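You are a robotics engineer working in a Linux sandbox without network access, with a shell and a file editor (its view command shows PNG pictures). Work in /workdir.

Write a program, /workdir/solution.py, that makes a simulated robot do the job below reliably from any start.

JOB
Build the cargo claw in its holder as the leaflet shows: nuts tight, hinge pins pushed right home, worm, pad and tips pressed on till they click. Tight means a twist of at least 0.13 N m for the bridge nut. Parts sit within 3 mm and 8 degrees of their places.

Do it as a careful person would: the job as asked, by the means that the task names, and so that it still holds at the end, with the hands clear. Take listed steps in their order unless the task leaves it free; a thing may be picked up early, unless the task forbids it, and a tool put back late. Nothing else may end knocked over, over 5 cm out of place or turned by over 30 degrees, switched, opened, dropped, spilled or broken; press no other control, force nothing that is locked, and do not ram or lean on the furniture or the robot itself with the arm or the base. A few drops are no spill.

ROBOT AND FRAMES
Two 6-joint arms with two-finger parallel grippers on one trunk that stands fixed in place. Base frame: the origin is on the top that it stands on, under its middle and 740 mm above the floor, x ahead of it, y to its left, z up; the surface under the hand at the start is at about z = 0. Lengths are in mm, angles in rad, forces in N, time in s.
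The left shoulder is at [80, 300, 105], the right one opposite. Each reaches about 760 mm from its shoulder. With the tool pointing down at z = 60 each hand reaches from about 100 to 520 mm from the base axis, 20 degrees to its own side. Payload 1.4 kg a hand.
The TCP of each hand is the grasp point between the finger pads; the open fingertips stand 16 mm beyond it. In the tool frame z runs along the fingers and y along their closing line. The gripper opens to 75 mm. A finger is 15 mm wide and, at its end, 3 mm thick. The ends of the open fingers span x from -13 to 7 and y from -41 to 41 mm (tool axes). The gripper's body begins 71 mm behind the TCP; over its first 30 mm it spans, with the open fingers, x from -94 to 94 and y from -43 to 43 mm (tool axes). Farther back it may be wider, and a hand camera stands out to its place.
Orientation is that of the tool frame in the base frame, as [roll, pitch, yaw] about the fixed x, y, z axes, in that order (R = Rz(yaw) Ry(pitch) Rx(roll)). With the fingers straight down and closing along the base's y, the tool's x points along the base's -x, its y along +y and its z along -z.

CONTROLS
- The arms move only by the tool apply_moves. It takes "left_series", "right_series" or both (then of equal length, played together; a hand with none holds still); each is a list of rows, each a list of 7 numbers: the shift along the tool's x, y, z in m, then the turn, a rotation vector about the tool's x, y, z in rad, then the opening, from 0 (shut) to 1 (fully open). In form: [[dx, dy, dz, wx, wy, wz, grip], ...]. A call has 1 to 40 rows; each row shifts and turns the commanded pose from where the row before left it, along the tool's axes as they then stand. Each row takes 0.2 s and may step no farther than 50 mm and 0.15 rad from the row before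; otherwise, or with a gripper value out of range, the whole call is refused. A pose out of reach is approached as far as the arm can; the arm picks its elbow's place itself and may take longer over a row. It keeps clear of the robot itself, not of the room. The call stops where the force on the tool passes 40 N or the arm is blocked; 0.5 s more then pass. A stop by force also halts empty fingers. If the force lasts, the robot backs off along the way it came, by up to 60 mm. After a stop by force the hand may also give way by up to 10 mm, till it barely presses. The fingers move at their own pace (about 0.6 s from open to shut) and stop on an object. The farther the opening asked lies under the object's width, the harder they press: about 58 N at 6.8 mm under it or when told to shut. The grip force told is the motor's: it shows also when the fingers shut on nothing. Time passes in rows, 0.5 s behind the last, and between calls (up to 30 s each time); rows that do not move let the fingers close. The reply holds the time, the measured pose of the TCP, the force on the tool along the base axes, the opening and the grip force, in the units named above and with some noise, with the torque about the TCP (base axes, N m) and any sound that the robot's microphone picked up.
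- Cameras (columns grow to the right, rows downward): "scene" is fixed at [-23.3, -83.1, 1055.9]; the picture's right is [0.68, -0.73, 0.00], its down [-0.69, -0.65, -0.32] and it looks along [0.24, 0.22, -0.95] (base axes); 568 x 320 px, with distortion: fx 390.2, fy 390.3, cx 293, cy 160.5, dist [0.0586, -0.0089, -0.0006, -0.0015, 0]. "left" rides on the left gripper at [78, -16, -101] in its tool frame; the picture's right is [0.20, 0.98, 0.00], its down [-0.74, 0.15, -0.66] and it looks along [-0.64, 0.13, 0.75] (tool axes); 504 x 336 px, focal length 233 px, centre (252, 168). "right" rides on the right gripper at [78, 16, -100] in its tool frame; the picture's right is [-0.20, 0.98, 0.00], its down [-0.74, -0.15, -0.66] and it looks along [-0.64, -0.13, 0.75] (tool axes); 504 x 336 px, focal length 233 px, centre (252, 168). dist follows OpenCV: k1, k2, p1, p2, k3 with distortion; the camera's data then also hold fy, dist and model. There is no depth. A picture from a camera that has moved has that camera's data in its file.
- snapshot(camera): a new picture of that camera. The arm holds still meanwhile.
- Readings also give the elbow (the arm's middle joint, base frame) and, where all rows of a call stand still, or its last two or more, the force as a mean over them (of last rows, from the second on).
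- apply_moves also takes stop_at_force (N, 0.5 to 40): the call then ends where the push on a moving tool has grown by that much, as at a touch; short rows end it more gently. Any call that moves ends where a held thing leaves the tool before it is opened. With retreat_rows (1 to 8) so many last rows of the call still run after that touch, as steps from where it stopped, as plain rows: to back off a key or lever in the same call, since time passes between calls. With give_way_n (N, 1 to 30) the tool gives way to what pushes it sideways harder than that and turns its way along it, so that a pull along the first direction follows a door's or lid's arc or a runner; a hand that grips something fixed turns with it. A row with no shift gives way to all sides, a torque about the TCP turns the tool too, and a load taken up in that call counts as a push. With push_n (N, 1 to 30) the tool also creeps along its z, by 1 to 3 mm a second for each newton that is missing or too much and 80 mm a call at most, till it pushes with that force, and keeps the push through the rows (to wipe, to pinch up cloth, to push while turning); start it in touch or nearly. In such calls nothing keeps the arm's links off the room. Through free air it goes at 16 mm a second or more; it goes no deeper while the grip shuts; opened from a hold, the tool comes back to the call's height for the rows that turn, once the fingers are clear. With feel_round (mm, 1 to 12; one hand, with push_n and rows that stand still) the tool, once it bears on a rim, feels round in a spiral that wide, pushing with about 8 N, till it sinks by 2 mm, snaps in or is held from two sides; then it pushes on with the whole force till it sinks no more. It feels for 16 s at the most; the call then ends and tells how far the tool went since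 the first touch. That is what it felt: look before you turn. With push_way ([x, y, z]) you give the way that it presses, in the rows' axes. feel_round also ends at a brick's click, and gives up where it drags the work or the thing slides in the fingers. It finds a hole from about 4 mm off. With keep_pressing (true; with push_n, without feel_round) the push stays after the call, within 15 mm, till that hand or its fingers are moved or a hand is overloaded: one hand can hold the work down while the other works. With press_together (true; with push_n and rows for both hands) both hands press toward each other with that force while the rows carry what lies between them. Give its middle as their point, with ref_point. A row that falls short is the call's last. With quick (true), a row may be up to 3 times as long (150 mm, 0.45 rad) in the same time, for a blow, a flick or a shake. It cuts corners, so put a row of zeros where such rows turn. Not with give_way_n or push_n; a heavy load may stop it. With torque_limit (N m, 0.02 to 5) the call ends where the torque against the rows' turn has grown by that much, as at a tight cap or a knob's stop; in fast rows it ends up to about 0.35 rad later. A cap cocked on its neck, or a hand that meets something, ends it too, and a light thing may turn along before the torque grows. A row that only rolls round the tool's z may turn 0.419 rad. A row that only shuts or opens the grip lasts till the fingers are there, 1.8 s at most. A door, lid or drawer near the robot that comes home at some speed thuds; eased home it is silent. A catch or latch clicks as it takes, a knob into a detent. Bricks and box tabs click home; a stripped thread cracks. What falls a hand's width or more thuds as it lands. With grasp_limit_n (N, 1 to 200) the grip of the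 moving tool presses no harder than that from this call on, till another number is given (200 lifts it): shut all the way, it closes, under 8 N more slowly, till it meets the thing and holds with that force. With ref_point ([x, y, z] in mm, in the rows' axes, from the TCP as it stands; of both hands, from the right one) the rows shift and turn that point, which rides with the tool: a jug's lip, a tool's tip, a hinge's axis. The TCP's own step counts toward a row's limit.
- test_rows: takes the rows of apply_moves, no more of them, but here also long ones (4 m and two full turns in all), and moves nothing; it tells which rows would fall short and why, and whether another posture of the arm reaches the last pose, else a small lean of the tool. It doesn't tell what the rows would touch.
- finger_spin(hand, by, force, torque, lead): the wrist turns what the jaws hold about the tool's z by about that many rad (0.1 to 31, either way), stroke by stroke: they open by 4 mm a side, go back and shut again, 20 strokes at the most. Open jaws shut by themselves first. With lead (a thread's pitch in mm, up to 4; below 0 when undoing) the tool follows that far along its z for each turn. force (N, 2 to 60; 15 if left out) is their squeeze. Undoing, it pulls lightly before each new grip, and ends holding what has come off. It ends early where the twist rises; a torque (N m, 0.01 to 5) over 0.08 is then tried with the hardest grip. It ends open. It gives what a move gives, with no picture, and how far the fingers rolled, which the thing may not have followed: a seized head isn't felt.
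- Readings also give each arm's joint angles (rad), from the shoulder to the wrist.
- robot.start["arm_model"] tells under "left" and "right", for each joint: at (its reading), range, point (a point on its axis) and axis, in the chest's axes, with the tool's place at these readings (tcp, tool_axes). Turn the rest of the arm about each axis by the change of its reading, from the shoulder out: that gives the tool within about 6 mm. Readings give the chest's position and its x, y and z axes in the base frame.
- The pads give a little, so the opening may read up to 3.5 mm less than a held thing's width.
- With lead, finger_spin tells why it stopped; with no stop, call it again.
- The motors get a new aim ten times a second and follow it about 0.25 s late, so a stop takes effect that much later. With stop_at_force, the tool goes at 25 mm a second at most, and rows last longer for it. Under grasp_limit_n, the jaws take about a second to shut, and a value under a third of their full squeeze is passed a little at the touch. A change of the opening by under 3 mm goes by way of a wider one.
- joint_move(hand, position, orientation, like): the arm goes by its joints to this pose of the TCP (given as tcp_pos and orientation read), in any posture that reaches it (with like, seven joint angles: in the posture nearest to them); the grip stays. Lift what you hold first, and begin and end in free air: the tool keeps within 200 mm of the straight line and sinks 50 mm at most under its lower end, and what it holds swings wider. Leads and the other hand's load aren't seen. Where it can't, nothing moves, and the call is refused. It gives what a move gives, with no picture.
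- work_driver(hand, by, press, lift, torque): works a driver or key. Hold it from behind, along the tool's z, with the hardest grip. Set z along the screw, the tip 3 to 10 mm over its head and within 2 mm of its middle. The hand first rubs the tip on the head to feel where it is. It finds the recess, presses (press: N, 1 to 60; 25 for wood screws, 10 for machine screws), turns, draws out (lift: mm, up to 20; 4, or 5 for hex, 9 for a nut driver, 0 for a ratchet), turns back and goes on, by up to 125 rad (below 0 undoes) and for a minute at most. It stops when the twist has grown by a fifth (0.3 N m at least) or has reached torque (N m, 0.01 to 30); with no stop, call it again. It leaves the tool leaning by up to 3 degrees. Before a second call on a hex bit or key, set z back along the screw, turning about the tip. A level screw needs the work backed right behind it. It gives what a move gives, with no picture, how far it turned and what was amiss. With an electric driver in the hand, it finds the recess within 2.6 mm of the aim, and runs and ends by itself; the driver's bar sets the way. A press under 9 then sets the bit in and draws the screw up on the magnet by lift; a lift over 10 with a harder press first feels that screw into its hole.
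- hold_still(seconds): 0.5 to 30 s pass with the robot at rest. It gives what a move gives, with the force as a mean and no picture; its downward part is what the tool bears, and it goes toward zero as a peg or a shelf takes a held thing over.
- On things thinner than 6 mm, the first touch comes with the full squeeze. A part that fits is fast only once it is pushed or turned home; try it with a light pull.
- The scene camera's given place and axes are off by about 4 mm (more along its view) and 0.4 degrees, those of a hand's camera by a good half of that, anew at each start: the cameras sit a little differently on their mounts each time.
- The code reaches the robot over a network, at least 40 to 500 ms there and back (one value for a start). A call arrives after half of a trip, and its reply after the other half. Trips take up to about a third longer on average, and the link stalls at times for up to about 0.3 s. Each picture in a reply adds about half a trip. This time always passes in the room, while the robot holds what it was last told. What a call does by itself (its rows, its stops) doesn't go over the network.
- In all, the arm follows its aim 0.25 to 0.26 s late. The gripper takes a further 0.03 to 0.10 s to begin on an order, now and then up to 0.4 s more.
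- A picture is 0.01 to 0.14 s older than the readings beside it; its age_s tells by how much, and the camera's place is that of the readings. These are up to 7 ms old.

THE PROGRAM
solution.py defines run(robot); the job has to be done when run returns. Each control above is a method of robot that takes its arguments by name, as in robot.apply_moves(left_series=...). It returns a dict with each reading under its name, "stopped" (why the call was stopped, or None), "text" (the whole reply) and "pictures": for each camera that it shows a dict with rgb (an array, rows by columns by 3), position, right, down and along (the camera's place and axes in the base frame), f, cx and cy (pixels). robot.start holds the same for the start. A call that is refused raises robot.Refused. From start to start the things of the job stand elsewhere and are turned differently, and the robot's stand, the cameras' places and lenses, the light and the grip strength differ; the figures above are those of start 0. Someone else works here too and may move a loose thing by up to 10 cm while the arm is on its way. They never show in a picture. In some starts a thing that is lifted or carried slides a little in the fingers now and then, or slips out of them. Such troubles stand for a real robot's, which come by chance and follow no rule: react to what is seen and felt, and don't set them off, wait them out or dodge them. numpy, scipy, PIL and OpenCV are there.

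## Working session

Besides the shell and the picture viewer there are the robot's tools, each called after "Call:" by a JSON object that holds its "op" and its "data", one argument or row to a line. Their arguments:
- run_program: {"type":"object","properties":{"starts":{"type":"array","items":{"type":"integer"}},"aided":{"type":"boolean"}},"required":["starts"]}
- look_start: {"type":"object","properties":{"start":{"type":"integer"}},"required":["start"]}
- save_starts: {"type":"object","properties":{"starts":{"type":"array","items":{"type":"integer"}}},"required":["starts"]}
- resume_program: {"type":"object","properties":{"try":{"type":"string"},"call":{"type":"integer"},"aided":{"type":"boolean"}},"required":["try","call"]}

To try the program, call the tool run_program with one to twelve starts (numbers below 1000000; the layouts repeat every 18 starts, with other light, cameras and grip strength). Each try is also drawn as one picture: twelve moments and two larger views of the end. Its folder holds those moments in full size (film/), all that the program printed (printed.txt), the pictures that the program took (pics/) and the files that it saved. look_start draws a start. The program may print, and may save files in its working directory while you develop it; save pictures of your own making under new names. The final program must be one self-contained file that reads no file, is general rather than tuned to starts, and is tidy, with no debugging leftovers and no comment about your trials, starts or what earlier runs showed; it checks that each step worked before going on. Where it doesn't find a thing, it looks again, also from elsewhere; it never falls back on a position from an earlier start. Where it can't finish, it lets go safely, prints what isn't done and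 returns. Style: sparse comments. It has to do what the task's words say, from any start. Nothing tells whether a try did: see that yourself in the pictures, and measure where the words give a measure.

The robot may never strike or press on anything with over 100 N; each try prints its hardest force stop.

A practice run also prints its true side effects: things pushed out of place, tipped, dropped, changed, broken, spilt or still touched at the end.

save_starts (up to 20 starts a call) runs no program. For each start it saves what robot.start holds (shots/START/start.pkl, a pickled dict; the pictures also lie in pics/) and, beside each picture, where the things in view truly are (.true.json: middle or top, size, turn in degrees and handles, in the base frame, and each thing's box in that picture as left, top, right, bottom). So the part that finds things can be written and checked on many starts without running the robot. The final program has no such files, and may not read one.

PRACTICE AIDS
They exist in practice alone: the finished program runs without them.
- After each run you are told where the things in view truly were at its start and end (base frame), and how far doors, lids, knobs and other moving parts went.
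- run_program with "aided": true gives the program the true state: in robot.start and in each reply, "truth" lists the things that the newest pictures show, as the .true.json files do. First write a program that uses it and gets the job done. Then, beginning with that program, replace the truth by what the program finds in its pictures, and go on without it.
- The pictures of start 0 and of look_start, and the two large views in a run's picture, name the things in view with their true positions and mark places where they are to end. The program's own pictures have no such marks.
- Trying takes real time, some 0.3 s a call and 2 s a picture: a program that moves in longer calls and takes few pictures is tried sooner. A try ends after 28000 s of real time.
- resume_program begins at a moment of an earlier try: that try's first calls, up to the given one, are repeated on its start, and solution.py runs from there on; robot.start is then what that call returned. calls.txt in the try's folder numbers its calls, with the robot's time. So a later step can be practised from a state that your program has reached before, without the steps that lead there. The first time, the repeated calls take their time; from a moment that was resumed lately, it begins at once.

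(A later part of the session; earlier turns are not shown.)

```bash
cd /workdir && cat src/d_arm.py src/e_parts.py
```

```text
# ---------------------------------------------------------------- the arms

class Setback(Exception):
    """A step went wrong in a way that a fresh look and another try may mend."""


class Belief:
    """Mean and covariance of all the small unknowns: the arms' errors and the poses of things."""

    def __init__(self):
        self.x, self.P = np.zeros(0), np.zeros((0, 0))

    def add(self, mean, sd):
        first = len(self.x)
        self.x = np.r_[self.x, np.ones(6) * mean]
        self.P = np.pad(self.P, (0, 6))
        self.P[first:, first:] = np.diag((np.ones(6) * sd) ** 2)
        return slice(first, first + 6)

    def reset(self, block, cov):
        self.x[block] = self.P[block] = self.P[:, block] = 0
        self.P[block, block] = cov

    def fade(self, block, keep, sd):
        self.x[block] *= keep
        self.P[block] *= keep
        self.P[:, block] *= keep
        self.P[block, block] += np.diag(sd ** 2) * (1 - keep ** 2)

    def loosen(self, block, cov):
        self.P[block, block] += cov

    def tie(self, block, H):
        """Adds H @ x to a block."""
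        F = np.eye(len(self.x))
        F[block] += H
        self.x, self.P = F @ self.x, F @ self.P @ F.T

    def absorb(self, H, before, change, after):
        """Takes in that H @ x has moved by change and its covariance has shrunk from before to after."""
        K = np.linalg.solve(before, H @ self.P).T
        self.x += K @ change
        self.P -= K @ (before - after) @ K.T
        self.P = (self.P + self.P.T) / 2


class Linkage:
    """An arm's kinematics. Its angles are heading, shoulder, elbow, wrist pitch, wrist tilt and roll."""

    def __init__(self, model, chest):
        real = [i for i, (low, high) in enumerate(model["range"]) if high > low]
        at, span, P, A = (np.array(model[k], float)[real] for k in ("at", "range", "point", "axis"))
        P += chest
        tool = frame(Rotation.from_matrix(np.array(model["tool_axes"]).T).as_matrix(), np.add(model["tcp"], chest))
        wrist = P[5] + unit(A[5]) * ((P[4] - P[5]) @ unit(A[5]))
        ahead = np.cross(A[1], UP)
        self.base = P[0] * [1, 1, 0]
        plane = (np.array([P[1], P[2], P[3], wrist]) - self.base) @ np.array([ahead, UP]).T
        self.shoulder, self.lengths = plane[0], norm(np.diff(plane, axis=0), axis=1)
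        self.wrist = apply(inv(tool), wrist)
        now = self.solve(tool)
        signs = np.sign((self.chain(now)[2] * A).sum(1))
        self.limits = np.sort(now[:, None] + signs[:, None] * (span - at[:, None]))
        self.limits[2, 0] = 0.12

    def points(self, q):
        """Shoulder, elbow, wrist pitch joint and wrist, for one set of angles or many."""
        pitch = np.cumsum(q[..., 1:4], axis=-1)
        steps = np.stack([np.sin(pitch), np.cos(pitch)], -1) * self.lengths[:, None]
        r, z = np.moveaxis(self.shoulder + np.cumsum(np.insert(steps, 0, 0, axis=-2), axis=-2), -1, 0)
        return self.base + np.stack([r * np.cos(q[..., :1]), r * np.sin(q[..., :1]), z], -1)

    def pose(self, q):
        R = spin(2, q[..., 0]) @ spin(1, q[..., 1:4].sum(-1)) @ spin(0, q[..., 4]) @ spin(2, q[..., 5])
        return frame(R, self.points(q)[..., 3, :] - R @ self.wrist)

    def chain(self, q):
        """The tool's pose, and a point and the axis of each joint."""
        T, P, M = self.pose(q), self.points(q), spin(2, q[0]) @ spin(1, q[1:4].sum())
        return T, np.vstack([self.base, P, P[3]]), np.array([UP, M[:, 1], M[:, 1], M[:, 1], M[:, 0], T[:3, 2]])

    def solve(self, T):
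        """Angles for one or many tool poses; nan where the arm is too short."""
        R = T[..., :3, :3]
        W = T[..., :3, 3] + R @ self.wrist - self.base
        heading = np.arctan2(W[..., 1], W[..., 0])
        c, s = np.cos(heading)[..., None], np.sin(heading)[..., None]
        ahead, side = c * R[..., 0, :] + s * R[..., 1, :], c * R[..., 1, :] - s * R[..., 0, :]
        pitch = np.arctan2(ahead[..., 2], R[..., 2, 2]) % (2 * np.pi)
        r = np.hypot(W[..., 0], W[..., 1]) - self.shoulder[0] - self.lengths[2] * np.sin(pitch)
        z = W[..., 2] - self.shoulder[1] - self.lengths[2] * np.cos(pitch)
        a, b = self.lengths[:2]
        bend = (r * r + z * z - a * a - b * b) / (2 * a * b)
        elbow = np.arccos(np.where(abs(bend) < 1, bend, np.nan))
        shoulder = np.arctan2(r, z) - np.arctan2(b * np.sin(elbow), a + b * np.cos(elbow))
        return np.stack([heading, shoulder, elbow, pitch - shoulder - elbow, -np.arcsin(np.clip(side[..., 2], -1, 1)),
                         np.arctan2(side[..., 0], side[..., 1])], -1)

    def room(self, q):
        """How far the angles keep from the joints' ends."""
        return np.nan_to_num(np.minimum(q - self.limits[:, 0], self.limits[:, 1] - q).min(-1), nan=-1)

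    @staticmethod
    def load(q):
        """Rough torques of the arm's own weight, in N m."""
        upper, fore, hand = np.moveaxis(np.sin(np.cumsum(q[..., 1:4], axis=-1)), -1, 0)
        wrist = hand * (1.0 + 0.5 * np.cos(q[..., 4]))
        tilt = 0.5 * np.sin(q[..., 4]) * np.cos(q[..., 1:4].sum(-1))
        return np.stack([0 * tilt, 8.6 * upper + 5.2 * fore + wrist, 5.2 * fore + wrist, wrist, tilt, 0 * tilt], -1)


def camera_pose(data):
    axes = np.array([data["right"], data["down"], data["along"]]).T
    return frame(Rotation.from_matrix(axes).as_matrix(), data["position"])


class Arm:
    """One arm: where it truly is, and how to move it in spite of its soft, sticky joints."""

    DRIFT = np.array([1.5, 1.5, 2, 3, 3, 3]) / 1000
    HOME = shift(338, 0, 115) @ turn_y(180)
    STIFFNESS = np.array([80, 80, 80, 10, 10, 10])
    WIDEST = 75.0

    def __init__(self, robot, name, belief):
        self.robot, self.name, self.belief = robot, name, belief
        self.link = Linkage(robot.start["arm_model"][name], np.array(robot.start["chest position"], float))
        self.offset = belief.add(np.array([0, 0, 10, 14, 0, 0]) / 1000, np.array([25, 12, 15, 30, 32, 30]) / 1000)
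        self.play = belief.add(np.array([-3, -1, -0.5, -1.5, -2, -3]) / 1000, np.array([1, 0.7, 0.7, 1.5, 1.5, 2]) / 1000)
        self.sag = belief.add(np.array([0, 0.3, 0, 6, 14, 0]) / 1000, np.array([0, 0.7, 0.9, 2, 4, 0]) / 1000)
        self.drift = belief.add(0, self.DRIFT)
        self.stand = belief.add(0, np.array([1, 1, 1.5, 0.004, 0.005, 0.001]))
        self.mount = belief.add(0, np.array([1.8, 1.8, 3, 0.005, 0.005, 0.005]))
        self.way, self.q, self.held = np.zeros(6), self.link.solve(moved(self.HOME, self.link.base)), None
        # The readings are zeroed at the home pose: there the joints' errors leave the TCP in place.
        T, G = self.place()
        G[:, self.stand] = G[:, self.drift] = 0
        belief.tie(self.stand, np.vstack([skew(T[:3, 3]) @ G[3:] - G[:3], 0 * G[3:]]))
        self.q = None
        self.lag = np.array([[5, 18, 21, 17, 14, 16], [6, 19, 15, 16, 14, 16]]) / 1000
        self.read(robot.start)
        self.aim, self.opening, self.clicks = self.q.copy(), self.width, 0
        self.lens = inv(self.link.pose(self.q)) @ camera_pose(robot.start["pictures"][name])

    def read(self, reply):
        get = lambda key: np.array(reply[f"{self.name}_{key}"], float)
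        self.note(frame(Rotation.from_euler("xyz", get("orientation")).as_matrix(), get("tcp_pos")))
        self.width, self.force, self.moment = float(get("grip_width")), get("contact_force"), get("moment")
        self.squeeze, self.text = float(get("finger_force")), reply["text"]

    def note(self, T):
        q = self.link.solve(T)
        if self.q is not None:
            self.way = np.clip(self.way + (q - self.q) * (abs(q - self.q) > 0.001) / 0.003, -1, 1)
            self.belief.fade(self.drift, np.exp(-norm(q - self.q) / 0.5), self.DRIFT)
        self.q = q

    def bend(self, q):
        x = self.belief.x
        return x[self.offset] + x[self.drift] + x[self.play] * self.way + x[self.sag] * self.link.load(q)

    def footing(self):
        return shift(*self.link.base) @ twist(self.belief.x[self.stand]) @ shift(*-self.link.base)

    def tool(self, q=None):
        q = self.q if q is None else q
        return self.footing() @ self.link.pose(q + self.bend(q))

    def joints_for(self, T):
        """The readings at which the tool truly has the pose, or the poses, T."""
        q = self.link.solve(inv(self.footing()) @ T)
        return q - self.bend(q)

    def lens_pose(self):
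        return self.lens @ twist(self.belief.x[self.mount])

    def place(self):
        """The tool's pose, and its world twist per change of the belief."""
        T, P, A = self.link.chain(self.q + self.bend(self.q))
        J, G = np.vstack([np.cross(P, A).T, A.T]), np.zeros((6, len(self.belief.x)))
        G[:, self.offset] = G[:, self.drift] = J
        G[:, self.play], G[:, self.sag] = J * self.way, J * self.link.load(self.q)
        G[:, self.stand] = adjoint(shift(*self.link.base))
        return self.footing() @ T, G

    def camera(self):
        T, G = self.place()
        C = T @ self.lens_pose()
        G[:, self.mount] = adjoint(C)
        return C, G

    def jacobian(self, point):
        """Shift of a point that rides with the tool, and turn of the tool, per turn of each joint."""
        _, P, A = self.link.chain(self.q + self.bend(self.q))
        return np.vstack([np.cross(A, apply(inv(self.footing()), point) - P).T, A.T])

    def snapshot(self):
        data = self.robot.snapshot(camera=self.name)["pictures"][self.name]
        self.note(camera_pose(data) @ inv(self.lens))
        return Picture(data)

    def rows(self, aims, opening):
        poses = self.link.pose(np.array([self.aim, *aims]))
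        steps = [untwist(inv(a) @ b) for a, b in zip(poses, poses[1:])]
        return [[*(s[:3] / 1000).tolist(), *s[3:].tolist(), float(np.clip(opening / self.WIDEST, 0, 1))] for s in steps]

    def spaced(self, aims):
        """The aims, with more between them where a row would be too long."""
        out = []
        for a, b in zip([self.aim, *aims], aims):
            step = untwist(inv(self.link.pose(a)) @ self.link.pose(b))
            n = int(max(norm(step[:3]) / 44, norm(step[3:]) / 0.135)) + 1
            out += [a + (b - a) * k / n for k in range(1, n + 1)]
        return out

    def send(self, aims, opening=None, **options):
        """Plays commanded angles as rows. Tells whether all of them ran."""
        self.opening = self.opening if opening is None else opening
        aims = self.spaced(aims)
        for first in range(0, len(aims), 40):
            part = aims[first:first + 40]
            reply = self.robot.apply_moves(**{self.name + "_series": self.rows(part, self.opening)}, **options)
            self.read(reply)
            self.clicks += "click" in reply["text"]
            if notes(reply["text"]): log("    NOTE", self.name, notes(reply["text"]))  #dev
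            self.aim = part[-1]
            if reply["stopped"] or "out of reach" in reply["text"]:
                self.aim = self.q.copy()
                return False
        return True

    def admits(self, q):
        """Whether the robot's own guard lets the arm come down to these angles."""
        above = np.r_[q[0], -0.2, 1.1, 1.6, q[4:]]
        rows = self.rows([*np.linspace(self.aim, above, 7)[1:], *np.linspace(above, q, 7)[1:]], self.opening)
        short = re.search(r"fall short: row ([\d, ]+)", self.robot.test_rows(**{self.name + "_series": rows})["text"])
        return not short or str(len(rows)) not in re.findall(r"\d+", short[1])

    def lead(self, change):
        """How far the aim must run ahead for the joints to move by change."""
        return np.where(change > 0, self.lag[1], self.lag[0]) * np.tanh(change / 0.002)

    def within_limits(self, q):
        return np.clip(q, self.link.limits[:, 0] + 0.004, self.link.limits[:, 1] - 0.004)

    def resample(self, path, speed):
        """Angles along a path from here, one a row, at about speed mm/s and easing out."""
        dense = [self.q]
        for q in path:
            n = int(abs(q - dense[-1]).max() / 0.04) + 1
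            dense += list(dense[-1] + (q - dense[-1]) * np.arange(1, n + 1)[:, None] / n)
        poses = self.link.pose(np.array(dense))
        steps = [untwist(inv(a) @ b) for a, b in zip(poses, poses[1:])]
        time = np.cumsum([0] + [max(norm(s[:3]) / speed, norm(s[3:]) / min(0.62, speed / 150)) + 1e-6 for s in steps])
        n = int(time[-1] / 0.2 + 0.8) + 1
        pace = np.minimum(np.minimum(np.arange(1, n + 1), np.arange(n, 0, -1)) / 1.7, 1)
        at = np.cumsum(pace) / pace.sum() * time[-1]
        return np.array([np.interp(at, time, joint) for joint in np.transpose(dense)]).T

    def follow(self, path, speed=190, opening=None, rest=1, **options):
        """Moves through a list of angles, as they will be read."""
        path, start = self.resample(path, speed), self.q
        change = np.diff(np.vstack([start, path]), axis=0)
        aims = list(self.within_limits(path + self.lead(change)))
        if not self.send(aims + aims[-1:] * rest, opening, **options):
            return False
        went = (abs(change[-1]) > 0.004) & (abs(path[-1] - start) > 0.03) & (abs(change[-1]) < 0.03) & (rest > 0)
        for j in np.flatnonzero(went):
            k = int(change[-1, j] > 0)
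            self.lag[k, j] += 0.15 * np.clip(abs(self.aim[j] - self.q[j]) - self.lag[k, j], -0.008, 0.008)
        return True

    def line(self, goal, start=None):
        """Angles along a straight line to a true tool pose."""
        start = self.tool() if start is None else start
        step = untwist(inv(start) @ goal)
        n = int(norm(step[:3]) / 15 + norm(step[3:]) / 0.1) + 1
        return self.joints_for(np.array([start @ twist(step * k / n) for k in range(1, n + 1)]))

    def wait(self, rows=1, opening=None):
        return self.send([self.aim] * rows, opening)

    def push(self, force, point, rows=3):
        """Presses with a force at a point that rides with the tool and bears on something."""
        change = self.jacobian(apply(self.tool(), point))[:3].T @ force / 1000 / self.STIFFNESS
        aim = self.within_limits(self.q + change + self.lead(change / 10))
        return self.send([self.aim + (aim - self.aim) * k / rows for k in range(1, rows + 1)] + [aim])

    def relax(self):
        return self.send([(self.aim + self.q) / 2, self.q])

    def nudge(self, goal, point, tight):
        """One correction toward a tool pose, by the joints that will do it most exactly.

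        tight holds the errors that count as one unit: a 3 x 3 weighting for the point (in tool axes)
        and an angle for the turn. Returns the error in such units before the correction."""
        T = self.tool()
        at = apply(T, point)
        weight = np.zeros((6, 6))
        weight[:3, :3], weight[3:, 3:] = tight[0], np.eye(3) / rad(tight[1])
        error = weight @ np.r_[apply(goal, point) - at, rotvec(goal[:3, :3] @ T[:3, :3].T)]
        if norm(error) < 1:
            return norm(error)
        J, best = weight @ self.jacobian(at), (np.inf, None)
        scatter = (J * J).sum(0) * (np.array([1.0, 4.5, 3.5, 1.8, 1.8, 7]) / 1000) ** 2
        for chosen in itertools.product((0, 1), repeat=6):
            part = J * chosen
            change = np.linalg.solve(part.T @ part + np.eye(6), part.T @ error)
            cost = norm(error - J @ change) ** 2 + 0.6 * scatter @ chosen
            if any(chosen) and cost < best[0] and self.link.room(self.q + change) > 0.005:
                best = cost, change
        if best[1] is None or not self.send([self.within_limits(self.q + best[1] + self.lead(4 * best[1]))] * 2):
            raise Setback("the arm cannot get there")
        return norm(error)

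    def settle(self, goal, point=(0, 0, 0), mm=0.5, slack=2.0, way=UP, deg=1.5, tries=6):
        """Trims the tool to within mm across way, slack along it, and deg. Tells whether it got there."""
        along = np.outer(way, way)
        tight = (np.eye(3) - along) / mm + along / slack, deg
        return any(self.nudge(goal, point, tight) < 1 for _ in range(tries))
# ---------------------------------------------------------------- what the things look like

STUD, HINGE = 26.92, (46.02, 0, 63.6)
CLEVISES = [turn_z(45 + 90 * k) for k in range(4)]
SLOTS = [shift(0, 58 * k - 87, 10) for k in range(4)]


def holder_solids():
    solids = [(box(-80, 80, -80, 80, 0, 10, 8.6), "plate"), (box(-51.55, 51.55, -51.55, 51.55, 10, 14.65, 4), "grey"),
              (box(-10.66, 10.66, -13.76, -10.91, 14.65, 34.65), "grey"),
              (box(-10.66, 10.66, 31.39, 33.17, 14.65, 34.65), "grey")]
    for s in (-1, 1):
        solids += [(rod(5.12, 14.65, 77, s * STUD), "post"),
                   (lathe((2.64, 77), (2.64, 96.65), (1.64, 98.65), x=s * STUD), "bright"),
                   (box(s * 10.66, s * 13.68, -13.76, 33.17, 14.65, 34.65), "grey")]
    cheek = [(32.97, 14.65), (58.77, 14.65), (58.77, 70.8), (55.92, 73.65), (35.82, 73.65), (32.97, 70.8)]
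    for k, clevis in enumerate(CLEVISES):
        solids += placed(turn_z(90 * k), [(box(52.75, 61.31, -15.24, 15.24, 10, 19.3), "black")])
        solids += placed(clevis, [
            (slab(cheek, 6.19, 12.85), "grey"), (slab(cheek, -12.85, -6.19), "grey"),
            (box(32.97, 58.77, -6.19, 6.19, 14.65, 51.6), "grey"), (box(56.9, 58.77, -6.19, 6.19, 51.6, 57.5), "grey"),
            (box(32.97, 35.7, -6.19, 6.19, 51.6, 57.5), "grey"),
            (slab(circle(5.08, HINGE[0], HINGE[2]), -12.9, -12), "brass"),
            (slab(circle(2.26, HINGE[0], HINGE[2]), -12.95, -12), "hole")])
    return solids


def servo_solids():
    body = [(box(-10, 10, -10.2, 30.4, z0, z1), m)
            for z0, z1, m in ((0, 9.1, "black"), (9.1, 26.5, "purple"), (26.5, 37, "black"))]
    flanges = [(box(-9.3, 9.3, y0, y1, 26.8, 28.8), "black") for y0, y1 in ((-17.6, -10.2), (30.4, 37.8))]
    return body + flanges + [(lathe((2.8, 37), (2.8, 43), (1.8, 44)), "brass")]


def bridge_solids():
    solids = [(rod(11.6, 0, 11.5), "blue"), (lathe((3.4, 11.5), (3.4, 17), (2.4, 18)), "steel"),
              (box(-STUD, STUD, -3.5, 3.5, 0, 11.1), "blue")]
    for x in (-STUD, STUD):
        solids += [(rod(6.45, 0, 11.3, x), "blue"), (rod(2.4, 10, 11.35, x), "hole")]
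    return solids


def pin_solids():
    return placed(turn_y(90), [(loft((square(5), -24.5), (square(6), -23.5), (square(6), 0)), "orange"),
                               (lathe((2.4, 0), (2.4, 20), (1.2, 22.5)), "steel")])


def finger_solids():
    outlines = ([(-32.6, 8), (-9.6, 8), (-9.6, 25.5), (-31, 25.5)], [(-9.6, 0), (9.6, 0), (9.6, 25), (-9.6, 25.5)],
                [(-9.6, 25.5), (9.6, 25), (30.2, 58.9), (15, 58.9)],
                [(15, 58.9), (30.2, 58.9), (10.7, 91), (-2, 91), (-2, 86)])
    return [(slab(outline, -6, 6), "white") for outline in outlines] + [(box(1, 9, -4, 4, 91, 101), "white")]


def rack_solids():
    cheeks = [(box(-13.7, 13.7, side * 6.5, side * 12.2, 0, 14.75), "wood") for side in (-1, 1)]
    return [(box(-40, 40, -115, 115, 0, 10, 4), "wood")] + [s for slot in SLOTS for s in placed(slot, cheeks)]


WORM_SOLIDS = [(lathe((9.8, 0), (11.7, 2.6), (11.7, 17.8), (10.2, 21.1)), "cream"),
        (lathe((3.3, 21.1), (3.3, 30.5), (2.3, 32)), "steel")]
BUSH_SOLIDS = [(rod(8, 0, 10), "brass"), (rod(3.8, 9, 10.05), "hole")]
NUT_SOLIDS = [(rod(4.5, 0, 4.5), "mirror"), (rod(8.5, 4.5, 13.9), "mirror"), (rod(8.5, 13.9, 14), "bright"),
       (rod(2.46, 13, 14.05), "hole")]
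PAD_SOLIDS = [(lathe((11, 0), (11, 12.35), (8.1, 16)), "black")]
TIP_SOLIDS = [(loft((square(7.5), 0), (square(7.5), 15.1), (square(5.7), 20)), "red")]


def jaw_solids(side):
    """One jaw, with its pad at y = 0."""
    layers = [(rect(back, front, side * inner, side * outer), z) for z, back, front, inner, outer in (
        (14, -3.74, 5.95, -0.24, 2.62), (8, -11.36, 5.41, 0.06, 4.05), (0, -19.78, 5.47, 0.46, 5.46),
        (-11.92, -30.6, 5.57, 1.06, 7.45), (-49.72, -62, 5.86, 2.95, 23), (-70, -94, 5.9, 3, 23))]
    return [(loft(a, b), "jaw") for a, b in zip(layers, layers[1:])]


JAWS = {side: Shape(jaw_solids(side)) for side in (-1, 1)}
PALM = Shape([(box(-90, 14, -43, 43, -100, -56), "jaw")])
HAND_BODY = surface([
    (box(-96, 8, -45, 45, -84, -68), "jaw"), (rod(33, -205, -78, -44), "jaw"),
    (box(70, 102, -33, 33, -125, -93), "jaw"), (box(-16, 80, -22, 22, -138, -116), "jaw")], 10)
PINCH = np.array([0.5, 0, 10])


def pointing(heading, lean):
    """A tool that points down with its jaws' slopes toward heading, and leans that way."""
    return turn_z(heading) @ turn_y(180 - lean)


def grips(width, points, headings=(0,), cost=0.0, leans=range(-20, 46, 5)):
    """Tool poses in a part's frame, each with the part's width there and a cost."""
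    return [(shift(*point) @ pointing(heading, lean) @ shift(*-PINCH), width, cost + 0.2 * k + ((lean - 10) / 35) ** 2)
            for k, point in enumerate(points) for heading in headings for lean in leans]


def folds(n, turn=turn_z):
    return [turn(360 * k / n) for k in range(n)]


class Kind:
    """A sort of thing: its shape and leading tints, the turns that leave it the same, its grips and ways of lying."""

    def __init__(self, name, solids, key, turns, holds=(), count=1, rests=(), headings=range(0, 360, 20)):
        self.name, self.shape, self.key, self.count = name, Shape(solids), tint_set(key), count
        self.turns, self.round = np.array(turns), len(turns) > 4
        self.middle = (self.shape.V.min(0) + self.shape.V.max(0)) / 2
        self.radius = norm(self.shape.V - self.middle, axis=1).max()
        self.rests = []
        for rest in (np.eye(4), *rests):
            rest = moved(rest, -UP * apply(rest, self.shape.V)[:, 2].min())
            alike = sum(angle(rest[2, :3], turn[:3, :3] @ rest[2, :3]) < 1 for turn in turns)
            self.rests += [turn_z(heading) @ rest for heading in headings if heading < 360 / alike]
        if holds:
            holds = [hold for hold in holds if self.shape.distance(apply(hold[0], HAND_BODY)) > 2]
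            self.grips, self.widths, self.costs = (np.array(column) for column in zip(*holds))
            self.points = surface(solids, 4)


HOLDER = Kind("holder", holder_solids(), "dark", folds(1), headings=range(-40, 41, 10))
RACK = Kind("rack", rack_solids(), "wood brass", folds(2), headings=range(0, 180, 10))
SERVO = Kind("servo", servo_solids(), "dark purple", folds(1), grips(20, [(0, y, 34) for y in (10, 15, 5, 0, 20)], (90, 270)))
WORM = Kind("worm", WORM_SOLIDS, "light", folds(24), grips(23.4, [(0, 0, 13), (0, 0, 17)]))
BUSH = Kind("bush", BUSH_SOLIDS, "brass", folds(24), grips(16, [(0, 0, 9.5)]))
BRIDGE = Kind("bridge", bridge_solids(), "blue", folds(2), grips(23.2, [(0, 0, 9.8)]))
NUT = Kind("nut", NUT_SOLIDS, "light", folds(24), grips(17, [(0, 0, 12)], leans=(0,)) + grips(17, [(0, 0, 12)], cost=6), 2)
PAD = Kind("pad", PAD_SOLIDS, "dark", folds(24), grips(22, [(0, 0, 10)]))
FINGER = Kind("finger", finger_solids(), "light", folds(1),
              grips(12, [(17, 0, 51), (21, 0, 60), (11, 0, 42), (15, 0, 71), (9, 0, 82)], (0, 180))
              + grips(8, [(5, 0, 100)], (90, 270), 3), 4, headings=())
PIN = Kind("pin", pin_solids(), "orange", folds(4, turn_x), grips(12, [(-14, 0, 3.8), (-19, 0, 3.8), (-9, 0, 3.8)], (0, 180)), 4)
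TIP = Kind("tip", TIP_SOLIDS, "red", folds(4), grips(15, [(0, 0, 11)]), 4)
PARTS = [SERVO, WORM, BUSH, BRIDGE, NUT, PAD, FINGER, PIN, TIP]
```

```bash
cd /workdir && cat src/f_world.py src/g_space.py
```

```text
# ---------------------------------------------------------------- where the things are

def lying(kind, T, mm, deg, sink=0.01):
    """Covariance of a thing that rests at T and is unsure in its place and heading alone."""
    A = adjoint(frame(T[:3, :3].T))
    return A @ spread([mm, mm, sink], [0.01, 0.01, 0.01 if kind.round and abs(T[2, 2]) > 0.9 else deg]) @ A.T


class Thing:
    """A shape with an uncertain pose on the table, on another thing or in a hand."""

    def __init__(self, belief, kind, T, cov):
        self.belief, self.kind, self.block = belief, kind, belief.add(0, 0)
        self.shape, self.middle, self.radius = kind.shape, kind.middle, kind.radius
        self.seat = self.width = None
        self.put(None, T, cov)

    def put(self, parent, T, cov):
        self.parent, self.origin = parent, T
        self.belief.reset(self.block, cov)

    def local(self):
        return self.origin @ twist(self.belief.x[self.block])

    def place(self):
        """The pose, and its world twist per change of the belief."""
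        W, G = self.parent.place() if self.parent else (np.eye(4), np.zeros((6, len(self.belief.x))))
        W = W @ self.local()
        G[:, self.block] = adjoint(W)
        return W, G

    def centre(self):
        return apply(self.pose(), self.middle)

    def gap(self, other):
        return norm(self.centre() - other.centre())

    def pose(self):
        if self.parent is None:
            return self.local()
        return (self.parent.tool() if isinstance(self.parent, Arm) else self.parent.pose()) @ self.local()


class View:
    """A fresh picture of a hand camera, in which things can be measured."""

    def __init__(self, arm, things, pic=None):
        self.arm, self.things, self.belief = arm, things, arm.belief
        self.pic = pic or arm.snapshot()

    def hand(self):
        T = inv(self.arm.lens_pose())
        return [(PALM, T)] + [(JAWS[s], T @ shift(0, s * self.arm.width / 2)) for s in JAWS]

    def others(self, thing, T):
        """The hand, and the things that lie before or behind the one at T."""
        eye, items = inv(self.arm.camera()[0]), self.hand()
        P = apply(T, thing.middle)
        for other in self.things:
            if other is not thing:
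                U = eye @ other.pose()
                Q = apply(U, other.middle)
                if rad(angle(P, Q)) < 1.2 * (thing.radius / norm(P) + other.radius / norm(Q)) + 0.05:
                    items.append((other.shape, U))
        return items

    def blur(self, thing, T):
        """Covariance of what a model's flaws make of a fitted pose; depth is the least sure."""
        P = apply(T, thing.middle)
        along, scale = T[:3, :3].T @ unit(P), norm(P) / self.pic.f
        cov = spread(0.15 * scale + 0.03, np.degrees(0.2 * scale / thing.radius))
        cov[:3, :3] += np.outer(along, along) * (0.12 * scale * norm(P) / thing.radius) ** 2
        A = adjoint(shift(*thing.middle))
        return A @ cov @ A.T

    def spacing(self, thing, T):
        return float(np.clip(thing.radius * self.pic.f / norm(apply(T, thing.middle)) / 25, 1.3, 3))

    def fit(self, thing):
        """Fits a thing about where it is believed to be."""
        (C, eye), (W, G) = self.arm.camera(), thing.place()
        H, T = adjoint(inv(W)) @ (G - eye), inv(C) @ W
        cov, P = H @ self.belief.P @ H.T + self.blur(thing, T), apply(T, thing.middle)
        J = (np.eye(3) - np.outer(unit(P), unit(P))) @ T[:3, :3] @ np.c_[np.eye(3), -skew(thing.middle)]
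        reach = 3 * np.sqrt(np.linalg.eigvalsh(J @ cov @ J.T)[-1]) * self.pic.f / max(P[2], 30)
        step = self.spacing(thing, T)
        if reach > 5:
            fit = search_fit(self.pic, thing.shape, T, cov, self.others(thing, T), min(reach, 60), step=step)
        else:
            fit = Fit(self.pic, thing.shape, T, cov, self.others(thing, T), step=step)
        fit.H, fit.before, fit.change = H, cov, untwist(inv(T) @ fit.T)
        fit.shown, fit.tinted, _, _, fit.bare = self.likeness(thing.kind, fit.T, self.others(thing, fit.T))
        return fit

    def take(self, fit):
        """Learns from a fit; the less so, the farther the linear model has had to stretch."""
        stretch = min(0.3, 2 * norm(fit.change[3:]) + norm(fit.change[:3]) / 300)
        self.belief.absorb(fit.H, fit.before, fit.change, fit.cov + stretch ** 2 * (fit.before - fit.cov))
        return stretch

    def measure(self, thing, score=0.45, surprise=6.0, again=True):
        """Fits a thing and, if the fit is good, learns from it."""
        fit = self.fit(thing)
        alike = fit.tinted > 0.5 or (fit.score > 0.55 and fit.bare < 0.35)
        fit.good = alike and fit.score > score and fit.count > 15 and fit.surprise < surprise
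        if fit.good and self.take(fit) > 0.08 and again:
            self.measure(thing, score, surprise, False)
        return fit

    def measure_jaws(self):
        """Learns from the sight of the jaws' blades how the camera sits on the hand."""
        blades = Shape([s for side in JAWS for s in placed(shift(0, side * self.arm.width / 2), JAWS[side].solids[:4])])
        T, H = inv(self.arm.lens_pose()), np.zeros((6, len(self.belief.x)))
        H[:, self.arm.mount] = -adjoint(inv(T))
        cov = H @ self.belief.P @ H.T + spread(0.15, 0.1)
        fit = search_fit(self.pic, blades, T, cov, [(PALM, T)], 14)
        if fit.score > 0.45 and fit.surprise < 6:
            self.belief.absorb(H, cov, untwist(inv(T) @ fit.T), fit.cov)
        return fit

    def sees(self, thing, margin=0):
        P = apply(inv(self.arm.camera()[0]) @ thing.pose(), thing.middle)
        return 40 < P[2] and norm(P) < 560 and self.pic.inside(self.pic.project(P), -margin * thing.radius * self.pic.f / P[2])

    def covered(self, things=None):
        """The pixels that the hand and the known things account for."""
        eye, mask = inv(self.arm.camera()[0]), np.zeros(self.pic.rgb.shape[:2], np.uint8)
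        for shape, T in self.hand() + [(thing.shape, eye @ thing.pose()) for thing in (self.things if things is None else things)]:
            for V, _ in shape.solids:
                P = apply(T, V)
                if P[:, 2].min() > 20:
                    cv2.fillConvexPoly(mask, cv2.convexHull(np.round(self.pic.project(P)).astype(np.int32)), 1)
        return grown(mask, 2)

    def likeness(self, kind, T, others=(), covered=None):
        """How much of a thing at T is in sight, how much of that has its tints, how much of its surroundings
        is table, the middle of its leading tints, and how much of its place is table."""
        P = apply(T, kind.shape.V)
        grid = self.pic.window(P)
        if grid.size < 18 or P[:, 2].min() < 20:
            return 0, 0, 0, None, 0
        rays, (u, v) = self.pic.rays(grid.reshape(-1, 2)), np.moveaxis(grid, -1, 0)
        depth, solid, _ = kind.shape.cast(T, rays)
        body, material = np.isfinite(depth).reshape(u.shape), kind.shape.material[solid].reshape(u.shape)
        plain = (first_hits(others, rays)[0] >= depth).reshape(u.shape) if covered is None else ~covered[v, u]
        tint, core, ring = self.pic.tints[v, u], grown(body, -1) & plain, grown(body, 3) & ~grown(body, 1) & plain
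        leading = body & plain & (SHOWS[material] & kind.key).any(-1) & ~SHOWS[material, 0]
        if not core.any() or not leading.any():
            return 0, 0, 0, None, 0
        shown = (body & plain).sum() / body.sum() * self.pic.inside(self.pic.project(P), 0).mean()
        clean, bare = (tint[ring] == 0).sum() / (ring.sum() + 1), (tint[core] == 0).mean()
        return shown, SHOWS[material, tint][core].mean(), clean, grid[leading].mean(0), bare

    def ground(self, uv, height):
        """The point at some height that a pixel shows."""
        C = self.arm.camera()[0]
        ray = C[:3, :3] @ self.pic.rays(np.asarray(uv, float))
        return C[:3, 3] + ray * (height - C[2, 3]) / min(ray[2], -0.05)

    def patches(self, kind, covered):
        """Middles of the unexplained patches that have a kind's tints and about its size."""
        mask = grown(grown(kind.key[self.pic.tints] & ~covered, -1), 1)
        _, _, boxes, middles = cv2.connectedComponentsWithStats(mask.astype(np.uint8))
        eye = self.arm.camera()[0][:3, 3]
        for (_, _, width, height, area), uv in zip(boxes[1:], middles[1:]):
            spot = self.ground(uv, 10)
            scale = norm(spot - eye) / self.pic.f / norm(self.pic.rays(uv))
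            if norm(spot - eye) < min(520, 2 * eye[2]) and spot[0] > -40 and area > 15:
                if 0.3 < np.sqrt(area) * scale / kind.radius and max(width, height) * scale / kind.radius < 3.6:
                    yield uv

    def doubt(self, W):
        """Covariance of the camera's pose, as it shows in a thing at W."""
        H = adjoint(inv(W)) @ self.arm.camera()[1]
        return H @ self.belief.P @ H.T

    def guesses(self, kind, uv, covered):
        """The best fits of a kind, in any of its ways of lying, to the patch at uv."""
        C, rough = self.arm.camera()[0], []
        for rest in kind.rests:
            middle = apply(rest, kind.middle)
            W = moved(rest, self.ground(uv, middle[2]) - middle)
            for last in (False, False, True)[kind in PARTS:]:
                shown, tinted, clean, at, _ = self.likeness(kind, inv(C) @ W, covered=covered)
                if at is not None and not last:
                    W = moved(W, self.ground(uv, middle[2]) - self.ground(at, middle[2]))
            rough.append((tinted * clean * (shown > 0.4), W))
        for rating, W in sorted(rough, key=lambda pair: -pair[0])[:3]:
            if rating > 0.3:
                probe, T = Thing(Belief(), kind, W, 0), inv(C) @ W
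                cov = lying(kind, W, 3 + kind.radius / 6, 10, 1) + self.doubt(W)
                fit = search_fit(self.pic, kind.shape, T, cov, self.others(probe, T), 5 + kind.radius / 6, step=self.spacing(probe, T))
                shown, tinted, clean = self.likeness(kind, fit.T, covered=covered)[:3]
                if shown > 0.6 and fit.count > 18 and fit.score > 0.55 and fit.score * tinted * clean > (0.5 if kind in PARTS else 0.36):
                    found, middle = C @ fit.T, apply(W, kind.middle)
                    turn = rot(UP * rotvec(found[:3, :3] @ W[:3, :3].T)) @ W[:3, :3]
                    spot = self.ground(self.pic.project(apply(fit.T, kind.middle)), middle[2])
                    yield fit.score * tinted * clean, kind, frame(turn, spot - turn @ kind.middle)

    def adopt(self, kind, W):
        """Adds a thing at W if the picture bears it out."""
        thing = Thing(self.belief, kind, W, lying(kind, W, 15, 5))
        if self.measure(thing, 0.55, 4.5).good:
            self.things[:] = [old for old in self.things if old.parent or old.gap(thing) > 0.5 * min(kind.radius, old.radius)]
            self.things.append(thing)

    def discover(self, kinds, near=None):
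        covered, eye = self.covered(), inv(self.arm.camera()[0])
        found = [guess for kind in kinds for uv in self.patches(kind, covered)
                 if near is None or norm(self.ground(uv, 10) - near) < 640 for guess in self.guesses(kind, uv, covered)]
        taken = []
        for _, kind, W in sorted(found, key=lambda guess: -guess[0]):
            P = apply(eye @ W, kind.middle)
            if all(rad(angle(P, other)) > 0.8 * radius / norm(other) for other, radius in taken):
                taken.append((P, kind.radius))
                self.adopt(kind, W)

    def discover_fingers(self, rack):
        for slot in SLOTS:
            poses = rack.pose() @ slot @ RACK.turns
            probes = [Thing(self.belief, FINGER, W, lying(FINGER, W, 1.5, 1.5, 0.2) + spread(0.01, 1)) for W in poses
                      if not any(old.kind is FINGER and norm(old.pose()[:3, 3] - W[:3, 3]) < 20 for old in self.things)]
            fits = [(self.fit(probe), probe) for probe in probes if self.sees(probe)]
            fit, probe = max(fits, key=lambda pair: pair[0].score * pair[0].tinted, default=(None, None))
            if fit and fit.shown > 0.6 and fit.score > 0.5 and fit.tinted > 0.7:
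                self.take(fit)
                self.things.append(probe)

    def study(self):
        """Measures the known things in sight, forgets loose ones that are gone, and adds new ones."""
        for thing in sorted(self.things, key=lambda thing: -thing.radius):
            if thing.parent is None and self.sees(thing, thing.kind not in PARTS) and (thing.kind not in PARTS or self.sure()):
                fit = self.measure(thing)
                if thing.kind in PARTS and not fit.good and fit.shown > 0.75 and fit.bare > 0.5:
                    self.things.remove(thing)
        for kind in (HOLDER, RACK):
            if not any(thing.kind is kind for thing in self.things):
                self.discover([kind])
        for thing in list(self.things):
            if thing.kind is RACK and self.sure():
                self.discover_fingers(thing)
            if thing.kind is HOLDER and self.sure():
                self.discover(PARTS, thing.centre())

    def sure(self):
        """Whether the camera's tilt is known well enough to tell small things apart by their places."""
        return np.trace(self.doubt(np.eye(4))[3:5, 3:5]) < rad(1.2) ** 2
# ---------------------------------------------------------------- free space and ways through it

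JAW_POINTS = {side: np.vstack([surface(JAWS[side].solids, 4.5), box(-3, 5.9, 0, 2.6 * side, 15.9, 16)]) for side in JAWS}
LINK_GIRTH = 38 * np.array([[1, 0, 0], [-1, 0, 0], [0, 1, 0], [0, -1, 0], [0, 0, -1]])


def hand_points(width):
    return np.vstack([HAND_BODY] + [JAW_POINTS[s] + [0, s * width / 2, 0] for s in JAWS])


class Terrain:
    """Height maps of the obstacles, grown by each of a few margins."""

    MARGINS = (1, 2.5, 5, 10, 20)
    CORNER, SIZE = np.array([-300, -1000]), (1200, 2000)

    def __init__(self, solids):
        self.maps = [np.zeros(self.SIZE, np.int16) for _ in self.MARGINS]
        for V in sorted(solids, key=lambda V: V[:, 2].max()):
            outline = cv2.convexHull(np.round(8 * (V[:, :2] - self.CORNER)[:, ::-1]).astype(np.int32))
            for heights, margin in zip(self.maps, self.MARGINS):
                top = int(4 * (V[:, 2].max() + margin))
                cv2.fillConvexPoly(heights, outline, top, shift=3)
                cv2.polylines(heights, [outline], True, top, int(2 * margin), shift=3)

    def clearance(self, X, floor=0.0):
        """The widest margin that each set of points keeps; from the table it keeps floor times as much."""
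        at = np.clip(X[..., :2] - self.CORNER + 0.5, 0, np.subtract(self.SIZE, 1)).astype(np.int32)
        cell, z = at[..., 0] * self.SIZE[1] + at[..., 1], 4 * X[..., 2]
        clear, open_ = np.zeros(len(X)), np.arange(len(X))
        for heights, margin in zip(self.maps, self.MARGINS):
            open_ = open_[(z[open_] > np.maximum(heights.ravel()[cell[open_]], 4 * max(1.5, floor * margin))).all(1)]
            clear[open_] = margin
        return clear

    def around(self, arm, Q, points, floor=0.0):
        """The clearance of the forearm, and of points that ride with the tool, at each set of angles."""
        clear, share = np.zeros(len(Q)), np.linspace(0, 1, 5)[:, None]
        for first in range(0, len(Q), 200):
            q = Q[first:first + 200]
            P = arm.link.points(q)
            links = np.concatenate([P[:, 1:2] + share * (P[:, 2:3] - P[:, 1:2]), P[:, 3:]], 1)
            links = (links[:, :, None] + LINK_GIRTH).reshape(len(q), -1, 3)
            clear[first:first + 200] = self.clearance(np.concatenate([apply(arm.tool(q), points), links], 1), floor)
        return clear

    def route(self, arm, goal, points, rng):
        """Angles to pass on the way to goal, each with the least clearance of its leg."""
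        ends = np.array([arm.q, goal])
        high = np.c_[ends[:, 0], [[-0.2, 1.1, 1.6]] * 2, ends[:, 4:]]
        vias = [ends + (high - ends) * share for share in (0.15, 0.35, 0.6, 1)]
        vias += [arm.within_limits(arm.joints_for(moved(arm.tool(ends), UP * rise))) for rise in (20, 45, 80)]
        vias = np.vstack(vias)
        vias = np.vstack([vias, np.repeat(vias, 2, axis=0) + rng.normal(0, 0.2, (2 * len(vias), 6))])
        vias = vias[arm.link.room(vias) > 0]
        nodes = np.vstack([ends, vias[self.around(arm, vias, points) > 0]])
        length = norm((nodes[:, None] - nodes) * [400, 400, 300, 240, 190, 110], axis=2)
        cost, clear = length + 120, {}
        while True:
            before = dijkstra(cost, indices=0, return_predecessors=True)[1]
            if before[1] < 0:
                raise Setback("there is no free way")
            path = [1]
            while path[0]:
                path.insert(0, before[path[0]])
            legs = list(zip(path, path[1:]))
            if all(leg in clear for leg in legs):
                return [(nodes[b], clear[a, b]) for a, b in legs]
            for a, b in set(legs) - set(clear):
                n = int(length[a, b] / 12) + 2
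                c = self.around(arm, nodes[a] + (nodes[b] - nodes[a]) * (np.arange(n)[:, None] + 0.5) / n, points, 3)
                clear[a, b] = c.min()
                # Only the first steps may graze something, if the arm already stands that close.
                excused = min(np.argmax(np.r_[c, 1] > 0), 4) * (a == 0)
                risk = length[a, b] * np.mean((20 / np.maximum(c, 1)) ** 1.3 - 1) + 3000 * excused
                cost[a, b] = 0 if (c == 0).sum() > excused else cost[a, b] + risk
```

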